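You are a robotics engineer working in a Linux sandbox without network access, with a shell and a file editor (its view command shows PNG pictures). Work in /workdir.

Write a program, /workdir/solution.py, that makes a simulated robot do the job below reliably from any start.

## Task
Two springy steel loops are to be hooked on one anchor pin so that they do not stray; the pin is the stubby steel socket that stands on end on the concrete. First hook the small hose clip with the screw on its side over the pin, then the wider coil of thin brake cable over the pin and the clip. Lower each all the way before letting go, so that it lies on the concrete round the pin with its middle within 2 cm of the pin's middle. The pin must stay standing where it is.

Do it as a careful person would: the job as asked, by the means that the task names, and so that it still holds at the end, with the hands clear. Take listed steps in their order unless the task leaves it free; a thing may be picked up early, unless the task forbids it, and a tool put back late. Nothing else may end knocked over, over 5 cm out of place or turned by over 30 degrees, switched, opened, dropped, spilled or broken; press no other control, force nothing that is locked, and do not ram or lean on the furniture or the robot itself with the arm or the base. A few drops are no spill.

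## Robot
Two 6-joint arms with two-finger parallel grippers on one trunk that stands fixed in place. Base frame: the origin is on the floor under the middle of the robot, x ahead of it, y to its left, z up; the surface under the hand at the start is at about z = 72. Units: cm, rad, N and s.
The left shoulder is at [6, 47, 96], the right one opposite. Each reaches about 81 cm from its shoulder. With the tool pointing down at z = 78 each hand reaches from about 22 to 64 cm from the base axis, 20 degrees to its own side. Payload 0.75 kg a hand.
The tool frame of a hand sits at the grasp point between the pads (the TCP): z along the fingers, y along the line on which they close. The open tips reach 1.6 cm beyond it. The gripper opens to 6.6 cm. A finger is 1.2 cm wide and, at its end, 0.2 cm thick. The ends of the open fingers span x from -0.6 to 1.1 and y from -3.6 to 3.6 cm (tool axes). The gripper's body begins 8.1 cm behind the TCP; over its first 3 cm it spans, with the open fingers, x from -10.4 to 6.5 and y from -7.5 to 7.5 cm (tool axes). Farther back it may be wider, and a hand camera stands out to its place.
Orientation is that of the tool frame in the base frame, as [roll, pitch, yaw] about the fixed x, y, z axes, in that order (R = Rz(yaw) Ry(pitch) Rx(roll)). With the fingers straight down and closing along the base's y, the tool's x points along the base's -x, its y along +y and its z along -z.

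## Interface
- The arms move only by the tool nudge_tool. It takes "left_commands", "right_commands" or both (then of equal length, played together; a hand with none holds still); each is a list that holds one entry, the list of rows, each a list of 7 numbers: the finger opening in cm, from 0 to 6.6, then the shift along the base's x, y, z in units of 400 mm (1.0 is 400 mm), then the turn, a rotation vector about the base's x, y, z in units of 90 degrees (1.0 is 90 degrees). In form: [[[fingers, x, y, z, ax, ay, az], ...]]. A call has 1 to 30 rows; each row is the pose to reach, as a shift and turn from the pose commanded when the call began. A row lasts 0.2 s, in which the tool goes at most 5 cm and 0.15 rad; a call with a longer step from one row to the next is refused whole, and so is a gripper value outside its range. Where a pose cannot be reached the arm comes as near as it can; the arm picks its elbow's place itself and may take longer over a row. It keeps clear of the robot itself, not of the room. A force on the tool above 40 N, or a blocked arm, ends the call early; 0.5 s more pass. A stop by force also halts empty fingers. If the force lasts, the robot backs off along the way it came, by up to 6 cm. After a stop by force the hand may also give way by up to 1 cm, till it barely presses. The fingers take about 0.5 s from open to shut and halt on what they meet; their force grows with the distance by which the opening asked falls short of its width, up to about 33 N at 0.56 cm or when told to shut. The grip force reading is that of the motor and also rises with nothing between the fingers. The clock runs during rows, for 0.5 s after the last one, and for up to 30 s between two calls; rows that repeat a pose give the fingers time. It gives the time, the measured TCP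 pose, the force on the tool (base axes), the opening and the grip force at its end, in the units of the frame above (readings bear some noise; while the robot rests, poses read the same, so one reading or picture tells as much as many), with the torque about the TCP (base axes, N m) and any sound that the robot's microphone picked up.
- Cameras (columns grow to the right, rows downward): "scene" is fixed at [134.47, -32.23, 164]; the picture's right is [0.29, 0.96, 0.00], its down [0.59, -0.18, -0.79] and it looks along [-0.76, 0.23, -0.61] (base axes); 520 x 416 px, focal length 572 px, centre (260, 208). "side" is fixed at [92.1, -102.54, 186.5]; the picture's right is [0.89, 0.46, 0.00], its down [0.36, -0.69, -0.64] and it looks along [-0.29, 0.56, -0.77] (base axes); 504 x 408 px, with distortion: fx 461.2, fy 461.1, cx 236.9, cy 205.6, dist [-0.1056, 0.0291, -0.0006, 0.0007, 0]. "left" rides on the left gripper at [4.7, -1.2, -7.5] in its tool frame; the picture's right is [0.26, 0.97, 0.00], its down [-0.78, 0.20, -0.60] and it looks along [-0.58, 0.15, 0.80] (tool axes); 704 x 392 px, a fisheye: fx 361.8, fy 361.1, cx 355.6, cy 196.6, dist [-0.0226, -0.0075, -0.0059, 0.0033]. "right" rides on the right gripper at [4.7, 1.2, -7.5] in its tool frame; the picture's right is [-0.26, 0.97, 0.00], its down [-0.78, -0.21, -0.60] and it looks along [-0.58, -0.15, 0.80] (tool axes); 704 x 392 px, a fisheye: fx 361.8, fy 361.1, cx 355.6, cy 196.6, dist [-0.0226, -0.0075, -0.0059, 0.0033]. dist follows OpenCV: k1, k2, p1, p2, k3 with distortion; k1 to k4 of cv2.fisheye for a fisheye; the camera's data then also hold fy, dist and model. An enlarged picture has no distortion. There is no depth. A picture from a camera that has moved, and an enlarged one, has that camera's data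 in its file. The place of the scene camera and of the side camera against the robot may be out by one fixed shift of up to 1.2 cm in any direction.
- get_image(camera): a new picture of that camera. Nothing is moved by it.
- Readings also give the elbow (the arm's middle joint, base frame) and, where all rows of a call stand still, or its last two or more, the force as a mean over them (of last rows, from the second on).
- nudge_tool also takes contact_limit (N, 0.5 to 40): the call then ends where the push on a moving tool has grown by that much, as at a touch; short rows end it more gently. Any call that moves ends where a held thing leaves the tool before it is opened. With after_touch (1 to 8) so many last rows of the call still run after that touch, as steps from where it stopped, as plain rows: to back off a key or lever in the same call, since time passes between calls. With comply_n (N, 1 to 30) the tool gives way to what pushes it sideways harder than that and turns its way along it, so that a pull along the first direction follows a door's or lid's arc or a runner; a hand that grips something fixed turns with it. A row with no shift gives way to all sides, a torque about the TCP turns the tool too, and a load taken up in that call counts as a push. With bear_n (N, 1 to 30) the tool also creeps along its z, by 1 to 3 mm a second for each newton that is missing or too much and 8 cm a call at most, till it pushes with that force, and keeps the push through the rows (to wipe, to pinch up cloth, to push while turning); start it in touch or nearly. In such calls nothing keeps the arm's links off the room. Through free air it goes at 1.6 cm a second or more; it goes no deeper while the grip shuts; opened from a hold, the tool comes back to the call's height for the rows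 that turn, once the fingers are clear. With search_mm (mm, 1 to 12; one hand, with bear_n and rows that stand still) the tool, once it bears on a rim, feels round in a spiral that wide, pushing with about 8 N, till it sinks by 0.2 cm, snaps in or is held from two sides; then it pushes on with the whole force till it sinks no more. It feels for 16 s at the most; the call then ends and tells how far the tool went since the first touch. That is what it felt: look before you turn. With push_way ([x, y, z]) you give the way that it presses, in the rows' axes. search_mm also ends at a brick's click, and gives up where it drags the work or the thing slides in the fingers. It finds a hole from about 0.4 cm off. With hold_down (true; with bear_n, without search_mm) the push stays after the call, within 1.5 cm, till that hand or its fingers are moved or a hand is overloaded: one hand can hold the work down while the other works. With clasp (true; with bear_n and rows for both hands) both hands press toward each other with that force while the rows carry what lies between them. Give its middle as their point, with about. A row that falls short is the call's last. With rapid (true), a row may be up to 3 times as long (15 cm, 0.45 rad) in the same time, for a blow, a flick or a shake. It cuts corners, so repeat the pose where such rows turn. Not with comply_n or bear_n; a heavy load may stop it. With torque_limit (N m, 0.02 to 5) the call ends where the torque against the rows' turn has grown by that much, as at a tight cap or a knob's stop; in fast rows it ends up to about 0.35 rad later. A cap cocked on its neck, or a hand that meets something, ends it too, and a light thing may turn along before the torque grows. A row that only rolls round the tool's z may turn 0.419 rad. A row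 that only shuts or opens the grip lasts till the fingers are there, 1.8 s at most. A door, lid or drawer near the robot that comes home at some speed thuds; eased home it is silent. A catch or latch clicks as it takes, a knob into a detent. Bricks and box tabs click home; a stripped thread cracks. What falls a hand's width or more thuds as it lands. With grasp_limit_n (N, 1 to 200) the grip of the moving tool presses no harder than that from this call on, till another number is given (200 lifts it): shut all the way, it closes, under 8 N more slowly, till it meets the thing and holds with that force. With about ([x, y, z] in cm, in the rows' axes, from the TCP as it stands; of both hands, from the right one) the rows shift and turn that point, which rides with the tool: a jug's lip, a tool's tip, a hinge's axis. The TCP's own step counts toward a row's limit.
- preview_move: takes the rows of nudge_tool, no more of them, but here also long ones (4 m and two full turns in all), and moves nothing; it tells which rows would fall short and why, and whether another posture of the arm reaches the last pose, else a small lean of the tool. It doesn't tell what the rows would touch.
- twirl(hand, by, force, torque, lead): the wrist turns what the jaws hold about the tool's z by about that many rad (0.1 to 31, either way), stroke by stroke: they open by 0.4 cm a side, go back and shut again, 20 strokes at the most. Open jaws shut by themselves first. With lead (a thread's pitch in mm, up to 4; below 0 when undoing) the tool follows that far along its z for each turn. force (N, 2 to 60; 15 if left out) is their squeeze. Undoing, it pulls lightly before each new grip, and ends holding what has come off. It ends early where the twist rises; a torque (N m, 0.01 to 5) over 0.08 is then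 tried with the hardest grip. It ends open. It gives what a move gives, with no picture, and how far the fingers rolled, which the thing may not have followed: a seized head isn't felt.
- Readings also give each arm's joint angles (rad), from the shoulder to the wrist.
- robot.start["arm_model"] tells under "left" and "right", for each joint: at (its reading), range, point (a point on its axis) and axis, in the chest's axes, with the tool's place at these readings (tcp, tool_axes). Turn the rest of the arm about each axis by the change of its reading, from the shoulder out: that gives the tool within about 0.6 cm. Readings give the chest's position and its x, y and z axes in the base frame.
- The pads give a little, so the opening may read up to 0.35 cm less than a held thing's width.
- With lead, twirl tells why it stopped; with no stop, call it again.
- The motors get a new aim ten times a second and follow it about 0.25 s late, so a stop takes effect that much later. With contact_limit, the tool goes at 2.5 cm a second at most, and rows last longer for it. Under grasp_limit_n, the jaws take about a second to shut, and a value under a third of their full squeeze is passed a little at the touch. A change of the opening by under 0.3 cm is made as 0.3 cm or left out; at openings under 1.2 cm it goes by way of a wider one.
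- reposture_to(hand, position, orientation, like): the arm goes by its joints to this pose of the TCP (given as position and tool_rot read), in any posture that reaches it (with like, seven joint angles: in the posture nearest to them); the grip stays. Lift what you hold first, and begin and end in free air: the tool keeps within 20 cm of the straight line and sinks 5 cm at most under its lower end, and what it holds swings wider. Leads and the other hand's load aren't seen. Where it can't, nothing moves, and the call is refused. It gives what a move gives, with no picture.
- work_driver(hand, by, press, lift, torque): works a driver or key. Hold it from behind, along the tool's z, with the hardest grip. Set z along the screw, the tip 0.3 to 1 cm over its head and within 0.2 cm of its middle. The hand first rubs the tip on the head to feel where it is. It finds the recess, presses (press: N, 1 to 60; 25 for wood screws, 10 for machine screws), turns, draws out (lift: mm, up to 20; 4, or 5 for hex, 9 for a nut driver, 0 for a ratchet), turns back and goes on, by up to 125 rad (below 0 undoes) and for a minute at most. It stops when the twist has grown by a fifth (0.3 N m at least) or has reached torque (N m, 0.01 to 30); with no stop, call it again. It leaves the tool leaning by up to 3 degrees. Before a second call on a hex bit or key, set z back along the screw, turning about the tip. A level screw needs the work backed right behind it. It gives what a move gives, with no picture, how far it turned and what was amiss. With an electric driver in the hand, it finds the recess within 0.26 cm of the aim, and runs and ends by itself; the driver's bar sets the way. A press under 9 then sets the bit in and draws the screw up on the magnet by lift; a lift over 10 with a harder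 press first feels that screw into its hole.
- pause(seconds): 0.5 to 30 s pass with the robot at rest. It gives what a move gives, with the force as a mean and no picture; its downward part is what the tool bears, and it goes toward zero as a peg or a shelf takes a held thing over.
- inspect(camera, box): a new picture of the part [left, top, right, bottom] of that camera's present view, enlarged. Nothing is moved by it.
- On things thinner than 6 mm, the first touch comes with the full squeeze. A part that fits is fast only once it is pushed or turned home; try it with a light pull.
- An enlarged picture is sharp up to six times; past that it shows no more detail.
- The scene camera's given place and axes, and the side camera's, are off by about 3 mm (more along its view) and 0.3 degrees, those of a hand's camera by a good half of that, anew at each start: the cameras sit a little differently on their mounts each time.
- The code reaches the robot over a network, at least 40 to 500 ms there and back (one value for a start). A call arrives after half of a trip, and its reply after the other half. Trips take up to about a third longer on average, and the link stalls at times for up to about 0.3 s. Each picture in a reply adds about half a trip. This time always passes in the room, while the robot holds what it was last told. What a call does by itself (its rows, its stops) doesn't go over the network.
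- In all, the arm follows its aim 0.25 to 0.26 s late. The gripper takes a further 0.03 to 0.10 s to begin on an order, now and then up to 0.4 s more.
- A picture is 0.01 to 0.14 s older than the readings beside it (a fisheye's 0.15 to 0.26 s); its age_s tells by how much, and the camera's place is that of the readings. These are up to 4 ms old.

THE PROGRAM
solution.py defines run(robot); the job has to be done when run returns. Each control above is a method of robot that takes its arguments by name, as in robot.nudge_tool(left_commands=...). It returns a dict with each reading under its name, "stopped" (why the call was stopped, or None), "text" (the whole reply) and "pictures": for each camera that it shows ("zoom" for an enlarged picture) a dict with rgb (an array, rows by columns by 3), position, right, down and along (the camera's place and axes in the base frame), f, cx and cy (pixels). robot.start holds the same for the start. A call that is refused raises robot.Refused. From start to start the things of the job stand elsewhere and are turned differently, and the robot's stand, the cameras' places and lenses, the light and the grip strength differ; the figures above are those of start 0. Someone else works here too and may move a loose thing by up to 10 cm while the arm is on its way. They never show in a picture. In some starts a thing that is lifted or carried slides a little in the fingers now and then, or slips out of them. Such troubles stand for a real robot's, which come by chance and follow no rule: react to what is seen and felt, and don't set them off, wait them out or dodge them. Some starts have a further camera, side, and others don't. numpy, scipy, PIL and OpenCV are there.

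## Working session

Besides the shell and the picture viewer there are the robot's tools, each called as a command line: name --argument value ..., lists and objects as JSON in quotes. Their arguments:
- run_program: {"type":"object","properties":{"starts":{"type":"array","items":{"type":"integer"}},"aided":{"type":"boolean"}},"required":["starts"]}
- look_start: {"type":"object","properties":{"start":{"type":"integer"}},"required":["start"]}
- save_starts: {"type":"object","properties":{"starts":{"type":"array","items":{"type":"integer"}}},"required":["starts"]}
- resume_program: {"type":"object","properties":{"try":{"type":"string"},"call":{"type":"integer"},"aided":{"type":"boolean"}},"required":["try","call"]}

Start 0 reads:
t: 0.0
left_position: [32.09, 15.0, 101.05]
left_tool_rot: [3.135, -0.005, 3.14]
left_wrist_force: [-1.1, 0.9, 0.3]
left_ft_torque: [-0.02, -0.06, 0.04]
left_width: 6.6
left_gripper_force: 0.1
left_joint angles: [0.887, 0.195, 0.0, 1.484, 0.0, 1.471, 0.885]
left_elbow: [13.39, 38.0, 124.32]
right_position: [38.51, -16.18, 95.94]
right_tool_rot: [-3.133, -0.009, 3.141]
right_wrist_force: [0.4, 0.7, -0.2]
right_ft_torque: [0.02, -0.04, 0.01]
right_width: 6.6
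right_gripper_force: 0.0
right_joint angles: [0.759, 0.344, 0.0, 1.438, 0.0, 1.372, 0.757]
right_elbow: [17.4, -36.23, 122.22]
chest position: [0.01, -0.01, 96.01]
chest axes: [[1.0, -0.0002, 0.0], [0.0002, 1.0, 0.0], [0.0, 0.0, 1.0]]
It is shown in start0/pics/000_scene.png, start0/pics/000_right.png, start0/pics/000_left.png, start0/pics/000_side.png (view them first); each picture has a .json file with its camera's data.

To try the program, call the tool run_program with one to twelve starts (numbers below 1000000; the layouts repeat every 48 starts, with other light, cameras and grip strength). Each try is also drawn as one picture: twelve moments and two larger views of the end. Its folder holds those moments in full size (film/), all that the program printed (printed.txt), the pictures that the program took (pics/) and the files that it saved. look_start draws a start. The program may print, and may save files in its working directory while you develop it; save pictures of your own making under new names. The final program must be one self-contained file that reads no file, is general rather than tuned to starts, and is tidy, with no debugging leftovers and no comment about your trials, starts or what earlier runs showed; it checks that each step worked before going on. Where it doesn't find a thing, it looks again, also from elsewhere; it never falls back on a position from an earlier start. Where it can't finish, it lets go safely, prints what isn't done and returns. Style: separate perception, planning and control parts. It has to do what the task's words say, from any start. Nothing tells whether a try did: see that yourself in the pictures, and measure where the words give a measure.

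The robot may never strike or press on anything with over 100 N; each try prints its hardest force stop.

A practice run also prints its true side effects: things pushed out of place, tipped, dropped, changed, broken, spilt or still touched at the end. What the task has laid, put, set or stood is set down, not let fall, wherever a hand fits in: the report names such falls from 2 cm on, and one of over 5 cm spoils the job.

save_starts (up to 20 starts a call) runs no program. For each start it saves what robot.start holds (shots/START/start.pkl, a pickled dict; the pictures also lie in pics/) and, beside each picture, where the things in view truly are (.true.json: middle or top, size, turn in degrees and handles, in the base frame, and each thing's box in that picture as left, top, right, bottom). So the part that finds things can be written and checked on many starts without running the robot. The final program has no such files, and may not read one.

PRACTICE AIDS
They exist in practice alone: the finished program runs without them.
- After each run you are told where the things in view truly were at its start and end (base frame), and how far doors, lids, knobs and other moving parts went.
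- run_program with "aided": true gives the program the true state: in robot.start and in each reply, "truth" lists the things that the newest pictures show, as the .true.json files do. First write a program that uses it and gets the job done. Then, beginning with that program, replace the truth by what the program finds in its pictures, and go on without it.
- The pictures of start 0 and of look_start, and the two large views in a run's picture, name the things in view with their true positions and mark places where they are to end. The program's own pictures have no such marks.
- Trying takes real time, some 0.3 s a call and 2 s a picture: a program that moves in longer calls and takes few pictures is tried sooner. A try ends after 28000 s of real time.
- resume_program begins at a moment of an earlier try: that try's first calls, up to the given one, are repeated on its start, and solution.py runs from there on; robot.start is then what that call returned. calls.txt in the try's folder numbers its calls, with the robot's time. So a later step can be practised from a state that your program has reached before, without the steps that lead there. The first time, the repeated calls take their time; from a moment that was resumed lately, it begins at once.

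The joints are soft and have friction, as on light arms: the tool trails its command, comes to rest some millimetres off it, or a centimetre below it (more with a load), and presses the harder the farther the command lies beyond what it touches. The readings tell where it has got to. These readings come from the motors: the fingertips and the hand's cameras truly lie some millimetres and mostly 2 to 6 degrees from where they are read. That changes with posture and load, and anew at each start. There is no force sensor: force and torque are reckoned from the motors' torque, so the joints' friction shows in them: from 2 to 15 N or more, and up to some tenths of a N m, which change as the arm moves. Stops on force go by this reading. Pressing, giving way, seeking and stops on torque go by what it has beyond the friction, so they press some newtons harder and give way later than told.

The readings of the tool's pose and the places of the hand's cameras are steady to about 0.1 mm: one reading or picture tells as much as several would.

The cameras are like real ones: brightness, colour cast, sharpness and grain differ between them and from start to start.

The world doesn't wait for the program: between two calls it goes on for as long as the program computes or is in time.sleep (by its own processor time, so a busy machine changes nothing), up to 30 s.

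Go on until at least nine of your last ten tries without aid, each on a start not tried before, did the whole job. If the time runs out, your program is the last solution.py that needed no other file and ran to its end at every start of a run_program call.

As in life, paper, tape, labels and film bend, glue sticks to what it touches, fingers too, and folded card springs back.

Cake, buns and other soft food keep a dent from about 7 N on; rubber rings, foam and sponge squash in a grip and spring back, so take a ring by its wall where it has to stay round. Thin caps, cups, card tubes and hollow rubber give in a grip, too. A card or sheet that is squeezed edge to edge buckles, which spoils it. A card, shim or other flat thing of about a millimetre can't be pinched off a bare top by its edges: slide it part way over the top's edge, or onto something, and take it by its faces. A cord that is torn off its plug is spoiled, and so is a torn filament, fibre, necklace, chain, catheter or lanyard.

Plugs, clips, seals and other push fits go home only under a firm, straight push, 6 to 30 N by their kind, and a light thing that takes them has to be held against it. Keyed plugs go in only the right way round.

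```bash
cd /workdir; ls -laR . | head -60; cat start0/pics/*.json; nproc; python3 -c "import numpy, scipy, cv2, PIL; print(numpy.__version__, scipy.__version__, cv2.__version__, PIL.__version__)"; python3 --version
```

```text
.:
total 16
drwxr-xr-x  4 agent agent 4096 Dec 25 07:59 .
drwxr-xr-x 22 root  root  4096 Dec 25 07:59 ..
drwxr-xr-x  2 agent agent 4096 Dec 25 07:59 pics
drwxr-xr-x  3 agent agent 4096 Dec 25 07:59 start0

./pics:
total 8
drwxr-xr-x 2 agent agent 4096 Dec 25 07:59 .
drwxr-xr-x 4 agent agent 4096 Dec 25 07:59 ..

./start0:
total 12
drwxr-xr-x 3 agent agent 4096 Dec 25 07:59 .
drwxr-xr-x 4 agent agent 4096 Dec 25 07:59 ..
drwxr-xr-x 2 agent agent 4096 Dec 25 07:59 pics

./start0/pics:
total 1616
drwxr-xr-x 2 agent agent   4096 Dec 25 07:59 .
drwxr-xr-x 3 agent agent   4096 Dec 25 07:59 ..
-rw-r--r-- 1 agent agent    271 Jan  1  1970 000_left.json
-rw-r--r-- 1 agent agent 393789 Jan  1  1970 000_left.png
-rw-r--r-- 1 agent agent    276 Jan  1  1970 000_right.json
-rw-r--r-- 1 agent agent 446006 Jan  1  1970 000_right.png
-rw-r--r-- 1 agent agent    195 Jan  1  1970 000_scene.json
-rw-r--r-- 1 agent agent 412657 Jan  1  1970 000_scene.png
-rw-r--r-- 1 agent agent    273 Jan  1  1970 000_side.json
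-rw-r--r-- 1 agent agent 372265 Jan  1  1970 000_side.png
{"position": [27.37, 13.69, 108.6], "right": [-0.2543, 0.967, 0.0097], "down": [0.779, 0.1989, 0.5947], "along": [0.5732, 0.1588, -0.8039], "f": 361.8, "cx": 355.6, "cy": 196.6, "fy": 361.1, "dist": [-0.0226, -0.0075, -0.0059, 0.0033], "model": "fisheye", "age_s": 0.154}{"position": [33.86, -14.87, 103.5], "right": [0.2554, 0.9668, -0.0097], "down": [0.7809, -0.2003, 0.5916], "along": [0.5701, -0.1586, -0.8061], "f": 361.8, "cx": 355.6, "cy": 196.6, "fy": 361.1, "dist": [-0.0226, -0.0075, -0.0059, 0.0033], "model": "fisheye", "age_s": 0.223}{"position": [134.47, -32.23, 164.0], "right": [0.295, 0.9555, 0.0], "down": [0.5853, -0.1807, -0.7904], "along": [-0.7552, 0.2332, -0.6126], "f": 571.5, "cx": 260.0, "cy": 208.0, "age_s": 0.027}{"position": [92.1, -102.54, 186.5], "right": [0.8872, 0.4613, 0.0], "down": [0.3564, -0.6854, -0.635], "along": [-0.2929, 0.5634, -0.7725], "f": 461.2, "cx": 236.9, "cy": 205.6, "fy": 461.1, "dist": [-0.1056, 0.0291, -0.0006, 0.0007, 0], "model": "radial", "age_s": 0.042}2
2.3.5 1.16.1 4.12.0 12.3.0
Python 3.13.15
```

View /workdir/start0/pics/000_scene.png

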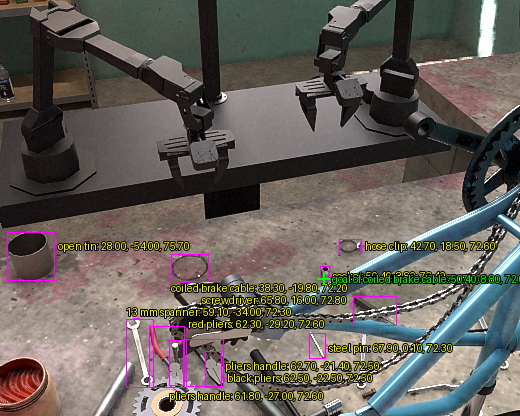

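View /workdir/start0/pics/000_right.png

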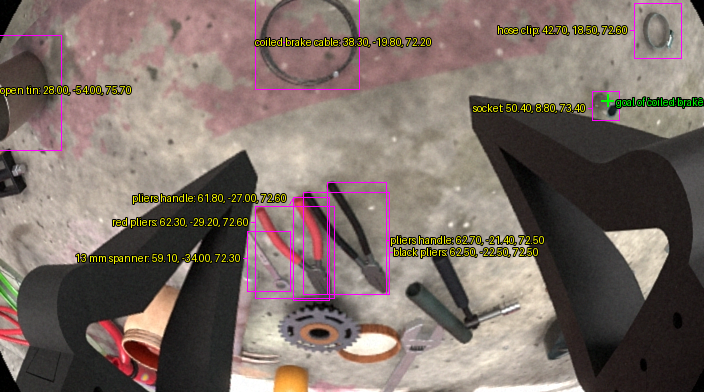

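View /workdir/start0/pics/000_left.png

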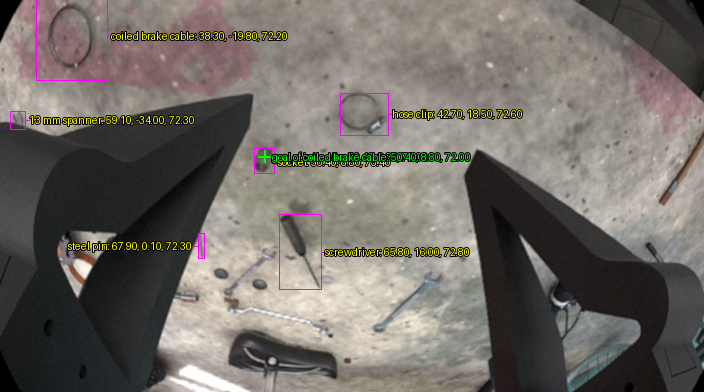

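View /workdir/start0/pics/000_side.png

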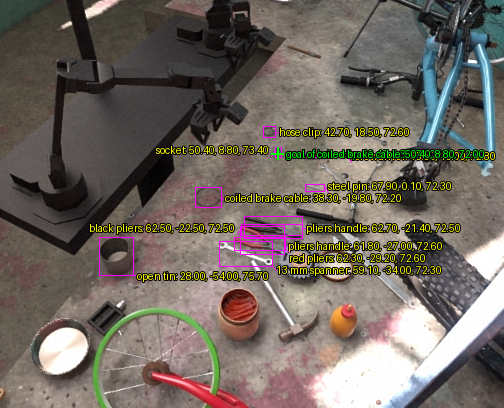

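save_starts --starts '[0,1,2,3,4,5,6,7,8,9,10,11,12,13,14,15,16,17,18,19]'

```text
shots/0: start.pkl, pics/000_scene.true.json, pics/000_right.true.json, pics/000_left.true.json, pics/000_side.true.json
shots/1: start.pkl, pics/000_scene.true.json, pics/000_right.true.json, pics/000_left.true.json, pics/000_side.true.json
shots/2: start.pkl, pics/000_scene.true.json, pics/000_right.true.json, pics/000_left.true.json, pics/000_side.true.json
shots/3: start.pkl, pics/000_scene.true.json, pics/000_right.true.json, pics/000_left.true.json, pics/000_side.true.json
shots/4: start.pkl, pics/000_scene.true.json, pics/000_right.true.json, pics/000_left.true.json, pics/000_side.true.json
shots/5: start.pkl, pics/000_scene.true.json, pics/000_right.true.json, pics/000_left.true.json, pics/000_side.true.json
shots/6: start.pkl, pics/000_scene.true.json, pics/000_right.true.json, pics/000_left.true.json, pics/000_side.true.json
shots/7: start.pkl, pics/000_scene.true.json, pics/000_right.true.json, pics/000_left.true.json, pics/000_side.true.json
shots/8: start.pkl, pics/000_scene.true.json, pics/000_right.true.json, pics/000_left.true.json, pics/000_side.true.json
shots/9: start.pkl, pics/000_scene.true.json, pics/000_right.true.json, pics/000_left.true.json, pics/000_side.true.json
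shots/10: start.pkl, pics/000_scene.true.json, pics/000_right.true.json, pics/000_left.true.json, pics/000_side.true.json
shots/11: start.pkl, pics/000_scene.true.json, pics/000_right.true.json, pics/000_left.true.json, pics/000_side.true.json
shots/12: start.pkl, pics/000_scene.true.json, pics/000_right.true.json, pics/000_left.true.json, pics/000_side.true.json
shots/13: start.pkl, pics/000_scene.true.json, pics/000_right.true.json, pics/000_left.true.json, pics/000_side.true.json
shots/14: start.pkl, pics/000_scene.true.json, pics/000_right.true.json, pics/000_left.true.json, pics/000_side.true.json
shots/15: start.pkl, pics/000_scene.true.json, pics/000_right.true.json, pics/000_left.true.json, pics/000_side.true.json
shots/16: start.pkl, pics/000_scene.true.json, pics/000_right.true.json, pics/000_left.true.json, pics/000_side.true.json
shots/17: start.pkl, pics/000_scene.true.json, pics/000_right.true.json, pics/000_left.true.json, pics/000_side.true.json
shots/18: start.pkl, pics/000_scene.true.json, pics/000_right.true.json, pics/000_left.true.json, pics/000_side.true.json
shots/19: start.pkl, pics/000_scene.true.json, pics/000_right.true.json, pics/000_left.true.json, pics/000_side.true.json
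```

```bash
cd /workdir; ls shots/0 shots/0/pics; cat shots/0/pics/000_scene.true.json; echo; python3 -c "
import pickle
d=pickle.load(open('shots/0/start.pkl','rb'))
for k,v in d.items():
    if k=='pictures':
        for c,p in v.items():
            print(c,{a:(b if a!='rgb' else b.shape) for a,b in p.items()})
    else: print(k,repr(v))
"
```

```text
shots/0:
pics
start.pkl

shots/0/pics:
000_left.json
000_left.png
000_left.true.json
000_right.json
000_right.png
000_right.true.json
000_scene.json
000_scene.png
000_scene.true.json
000_side.json
000_side.png
000_side.true.json
{"time_s": 0.0, "things": [{"name": "hose clip", "centre": [42.7, 18.5, 72.6], "size": [4.2, 4.9, 1.2], "yaw": 149.0, "tilt": 0, "foot_top_z": [72.0, 73.2], "box": [339, 239, 361, 253]}, {"name": "concrete work stage", "top": [60.0, 7.0, 72.0], "size": [116.0, 72.0], "yaw": -90.0}, {"name": "coiled brake cable", "centre": [38.3, -19.8, 72.2], "size": [8.8, 8.8, 0.4], "yaw": 21.0, "tilt": 0, "foot_top_z": [72.0, 72.4], "box": [171, 254, 208, 281]}, {"name": "socket", "centre": [50.4, 8.8, 73.4], "size": [1.9, 1.8, 2.8], "yaw": -90.0, "tilt": 0, "foot_top_z": [72.0, 74.8], "box": [320, 266, 329, 281]}, {"name": "pliers handle", "centre": [62.7, -21.4, 72.5], "moves": "turns", "axis": [0.0, 0.0, -1.0], "pivot": [66.6, -21.3, 72.5], "now": 0.0, "shut_open": [0.0, 28.0], "box": [205, 351, 221, 387]}, {"name": "black pliers", "centre": [62.5, -22.5, 72.5], "size": [18.5, 3.2, 1.0], "yaw": 10.0, "tilt": 0, "foot_top_z": [72.0, 73.0], "box": [186, 339, 223, 386]}, {"name": "pliers handle", "centre": [61.8, -27.0, 72.6], "moves": "turns", "axis": [0.0, 0.0, -1.0], "pivot": [65.5, -28.1, 72.6], "now": 0.0, "shut_open": [0.0, 28.0], "box": [169, 340, 183, 385]}, {"name": "red pliers", "centre": [62.3, -29.2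, 72.6], "size": [16.5, 4.2, 1.2], "yaw": 2.0, "tilt": 0, "foot_top_z": [72.0, 73.2], "box": [149, 326, 184, 387]}, {"name": "13 mm spanner", "centre": [59.1, -34.0, 72.3], "size": [17.1, 2.7, 0.7], "yaw": -177.0, "tilt": 0, "foot_top_z": [72.0, 72.7], "box": [126, 319, 153, 387]}, {"name": "steel pin", "centre": [67.9, 0.1, 72.3], "size": [6.4, 0.5, 0.6], "yaw": -177.0, "tilt": 30, "foot_top_z": [71.9, 72.6], "box": [309, 333, 325, 358]}, {"name": "screwdriver", "centre": [65.8, 16.0, 72.8], "size": [15.2, 1.6, 1.9], "yaw": -152.0, "tilt": 30, "foot_top_z": [71.6, 74.1], "box": [353, 296, 396, 325]}, {"name": "open tin", "centre": [28.0, -54.0, 75.7], "size": [8.4, 8.4, 7.5], "yaw": -90.0, "tilt": 0, "foot_top_z": [72.0, 79.5], "box": [7, 232, 54, 280]}]}
stopped None
text 't: 0.0\nleft_position: [32.09, 15.0, 101.05]\nleft_tool_rot: [3.135, -0.005, 3.14]\nleft_wrist_force: [-1.1, 0.9, 0.3]\nleft_ft_torque: [-0.02, -0.06, 0.04]\nleft_width: 6.6\nleft_gripper_force: 0.1\nleft_joint angles: [0.887, 0.195, 0.0, 1.484, 0.0, 1.471, 0.885]\nleft_elbow: [13.39, 38.0, 124.32]\nright_position: [38.51, -16.18, 95.94]\nright_tool_rot: [-3.133, -0.009, 3.141]\nright_wrist_force: [0.4, 0.7, -0.2]\nright_ft_torque: [0.02, -0.04, 0.01]\nright_width: 6.6\nright_gripper_force: 0.0\nright_joint angles: [0.759, 0.344, 0.0, 1.438, 0.0, 1.372, 0.757]\nright_elbow: [17.4, -36.23, 122.22]\nchest position: [0.01, -0.01, 96.01]\nchest axes: [[1.0, -0.0002, 0.0], [0.0002, 1.0, 0.0], [0.0, 0.0, 1.0]]'
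t 0.0
left_position [32.09, 15.0, 101.05]
left_tool_rot [3.135, -0.005, 3.14]
left_wrist_force [-1.1, 0.9, 0.3]
left_ft_torque [-0.02, -0.06, 0.04]
left_width 6.6
left_gripper_force 0.1
left_joint angles [0.887, 0.195, 0.0, 1.484, 0.0, 1.471, 0.885]
left_elbow [13.39, 38.0, 124.32]
right_position [38.51, -16.18, 95.94]
right_tool_rot [-3.133, -0.009, 3.141]
right_wrist_force [0.4, 0.7, -0.2]
right_ft_torque [0.02, -0.04, 0.01]
right_width 6.6
right_gripper_force 0.0
right_joint angles [0.759, 0.344, 0.0, 1.438, 0.0, 1.372, 0.757]
right_elbow [17.4, -36.23, 122.22]
chest position [0.01, -0.01, 96.01]
chest axes [[1.0, -0.0002, 0.0], [0.0002, 1.0, 0.0], [0.0, 0.0, 1.0]]
scene {'position': array([134.47, -32.23, 164.  ]), 'right': array([0.295 , 0.9555, 0.    ]), 'down': array([ 0.5853, -0.1807, -0.7904]), 'along': array([-0.7552,  0.2332, -0.6126]), 'f': 571.5, 'cx': 260.0, 'cy': 208.0, 'age_s': 0.027, 'rgb': (416, 520, 3)}
right {'position': array([ 33.86, -14.87, 103.5 ]), 'right': array([ 0.2554,  0.9668, -0.0097]), 'down': array([ 0.7809, -0.2003,  0.5916]), 'along': array([ 0.5701, -0.1586, -0.8061]), 'f': 361.8, 'cx': 355.6, 'cy': 196.6, 'fy': 361.1, 'dist': array([-0.0226, -0.0075, -0.0059,  0.0033]), 'model': 'fisheye', 'age_s': 0.223, 'rgb': (392, 704, 3)}
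left {'position': array([ 27.37,  13.69, 108.6 ]), 'right': array([-0.2543,  0.967 ,  0.0097]), 'down': array([0.779 , 0.1989, 0.5947]), 'along': array([ 0.5732,  0.1588, -0.8039]), 'f': 361.8, 'cx': 355.6, 'cy': 196.6, 'fy': 361.1, 'dist': array([-0.0226, -0.0075, -0.0059,  0.0033]), 'model': 'fisheye', 'age_s': 0.154, 'rgb': (392, 704, 3)}
side {'position': array([  92.1 , -102.54,  186.5 ]), 'right': array([0.8872, 0.4613, 0.    ]), 'down': array([ 0.3564, -0.6854, -0.635 ]), 'along': array([-0.2929,  0.5634, -0.7725]), 'f': 461.2, 'cx': 236.9, 'cy': 205.6, 'fy': 461.1, 'dist': array([-0.1056,  0.0291, -0.0006,  0.0007,  0.    ]), 'model': 'radial', 'age_s': 0.042, 'rgb': (408, 504, 3)}
arm_model {'left': {'at': [0.88733, 0.19478, 0.0, 1.4844, 0.0, 1.47201, 0.88453], 'range': [[-3.05433, 3.05433], [-1.81514, 1.22173], [0.0, 0.0], [0.03491, 3.10669], [-3.05433, 3.05433], [-1.8326, 2.19911], [-3.05433, 3.05433]], 'point': [[6.0, 47.0, -4.8], [6.0, 47.0, 0.0], [6.0, 47.0, 0.0], [13.36, 37.97, 28.28], [25.91, 22.55, 26.12], [32.19, 14.84, 25.04], [32.12, 14.92, 14.56]], 'axis': [[0.0, 0.0, -1.0], [0.7754, 0.6314, 0.0], [0.0, 0.0, 0.0], [0.7754, 0.6314, 0.0], [-0.6277, 0.7709, 0.1081], [0.7754, 0.6314, 0.0], [0.006, -0.0074, 1.0]], 'slides': [False, False, False, False, False, False, False], 'tcp': [32.07, 14.99, 5.06], 'tool_axes': [[-1.0, 0.002, 0.0053], [0.002, 1.0, 0.0074], [-0.0052, 0.0074, -1.0]]}, 'right': {'at': [0.75904, 0.3447, 0.0, 1.4385, 0.0, 1.37183, 0.75782], 'range': [[-3.05433, 3.05433], [-1.81514, 1.22173], [0.0, 0.0], [0.03491, 3.10669], [-3.05433, 3.05433], [-1.8326, 2.19911], [-3.05433, 3.05433]], 'point': [[6.0, -47.0, -4.81], [6.0, -47.0, 0.0], [6.0, -47.0, 0.0], [17.42, -36.17, 26.22], [31.6, -22.71, 22.01], [38.7, -15.98, 19.9], [38.59, -16.08, 9.43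]], 'axis': [[0.0, 0.0, 1.0], [-0.6883, 0.7255, 0.0], [0.0, 0.0, 0.0], [-0.6883, 0.7255, 0.0], [0.7092, 0.6728, -0.2108], [-0.6882, 0.7255, 0.0001], [-0.0097, -0.0091, -0.9999]], 'slides': [False, False, False, False, False, False, False], 'tcp': [38.51, -16.16, -0.07], 'tool_axes': [[-1.0, -0.0005, 0.0089], [-0.0005, 1.0, -0.0091], [-0.0089, -0.0091, -0.9999]]}}
```

save_starts --starts '[20,21,22,23,24,25,26,27,28,29,30,31,32,33,34,35,36,37,38,39]'

```text
shots/20: start.pkl, pics/000_scene.true.json, pics/000_right.true.json, pics/000_left.true.json, pics/000_side.true.json
shots/21: start.pkl, pics/000_scene.true.json, pics/000_right.true.json, pics/000_left.true.json, pics/000_side.true.json
shots/22: start.pkl, pics/000_scene.true.json, pics/000_right.true.json, pics/000_left.true.json, pics/000_side.true.json
shots/23: start.pkl, pics/000_scene.true.json, pics/000_right.true.json, pics/000_left.true.json, pics/000_side.true.json
shots/24: start.pkl, pics/000_scene.true.json, pics/000_right.true.json, pics/000_left.true.json, pics/000_side.true.json
shots/25: start.pkl, pics/000_scene.true.json, pics/000_right.true.json, pics/000_left.true.json, pics/000_side.true.json
shots/26: start.pkl, pics/000_scene.true.json, pics/000_right.true.json, pics/000_left.true.json, pics/000_side.true.json
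shots/27: start.pkl, pics/000_scene.true.json, pics/000_right.true.json, pics/000_left.true.json, pics/000_side.true.json
shots/28: start.pkl, pics/000_scene.true.json, pics/000_right.true.json, pics/000_left.true.json, pics/000_side.true.json
shots/29: start.pkl, pics/000_scene.true.json, pics/000_right.true.json, pics/000_left.true.json, pics/000_side.true.json
shots/30: start.pkl, pics/000_scene.true.json, pics/000_right.true.json, pics/000_left.true.json, pics/000_side.true.json
shots/31: start.pkl, pics/000_scene.true.json, pics/000_right.true.json, pics/000_left.true.json, pics/000_side.true.json
shots/32: start.pkl, pics/000_scene.true.json, pics/000_right.true.json, pics/000_left.true.json, pics/000_side.true.json
shots/33: start.pkl, pics/000_scene.true.json, pics/000_right.true.json, pics/000_left.true.json, pics/000_side.true.json
shots/34: start.pkl, pics/000_scene.true.json, pics/000_right.true.json, pics/000_left.true.json, pics/000_side.true.json
shots/35: start.pkl, pics/000_scene.true.json, pics/000_right.true.json, pics/000_left.true.json, pics/000_side.true.json
shots/36: start.pkl, pics/000_scene.true.json, pics/000_right.true.json, pics/000_left.true.json, pics/000_side.true.json
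shots/37: start.pkl, pics/000_scene.true.json, pics/000_right.true.json, pics/000_left.true.json, pics/000_side.true.json
shots/38: start.pkl, pics/000_scene.true.json, pics/000_right.true.json, pics/000_left.true.json, pics/000_side.true.json
shots/39: start.pkl, pics/000_scene.true.json, pics/000_right.true.json, pics/000_left.true.json, pics/000_side.true.json
```

save_starts --starts '[40,41,42,43,44,45,46,47,48,49,50,51,52,53,54,55,56,57,58,59]'

```text
shots/40: start.pkl, pics/000_scene.true.json, pics/000_right.true.json, pics/000_left.true.json, pics/000_side.true.json
shots/41: start.pkl, pics/000_scene.true.json, pics/000_right.true.json, pics/000_left.true.json, pics/000_side.true.json
shots/42: start.pkl, pics/000_scene.true.json, pics/000_right.true.json, pics/000_left.true.json, pics/000_side.true.json
shots/43: start.pkl, pics/000_scene.true.json, pics/000_right.true.json, pics/000_left.true.json, pics/000_side.true.json
shots/44: start.pkl, pics/000_scene.true.json, pics/000_right.true.json, pics/000_left.true.json, pics/000_side.true.json
shots/45: start.pkl, pics/000_scene.true.json, pics/000_right.true.json, pics/000_left.true.json, pics/000_side.true.json
shots/46: start.pkl, pics/000_scene.true.json, pics/000_right.true.json, pics/000_left.true.json, pics/000_side.true.json
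shots/47: start.pkl, pics/000_scene.true.json, pics/000_right.true.json, pics/000_left.true.json, pics/000_side.true.json
shots/48: start.pkl, pics/000_scene.true.json, pics/000_right.true.json, pics/000_left.true.json, pics/000_side.true.json
shots/49: start.pkl, pics/000_scene.true.json, pics/000_right.true.json, pics/000_left.true.json, pics/000_side.true.json
shots/50: start.pkl, pics/000_scene.true.json, pics/000_right.true.json, pics/000_left.true.json, pics/000_side.true.json
shots/51: start.pkl, pics/000_scene.true.json, pics/000_right.true.json, pics/000_left.true.json, pics/000_side.true.json
shots/52: start.pkl, pics/000_scene.true.json, pics/000_right.true.json, pics/000_left.true.json, pics/000_side.true.json
shots/53: start.pkl, pics/000_scene.true.json, pics/000_right.true.json, pics/000_left.true.json, pics/000_side.true.json
shots/54: start.pkl, pics/000_scene.true.json, pics/000_right.true.json, pics/000_left.true.json, pics/000_side.true.json
shots/55: start.pkl, pics/000_scene.true.json, pics/000_right.true.json, pics/000_left.true.json, pics/000_side.true.json
shots/56: start.pkl, pics/000_scene.true.json, pics/000_right.true.json, pics/000_left.true.json, pics/000_side.true.json
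shots/57: start.pkl, pics/000_scene.true.json, pics/000_right.true.json, pics/000_left.true.json, pics/000_side.true.json
shots/58: start.pkl, pics/000_scene.true.json, pics/000_right.true.json, pics/000_left.true.json, pics/000_side.true.json
shots/59: start.pkl, pics/000_scene.true.json, pics/000_right.true.json, pics/000_left.true.json, pics/000_side.true.json
```

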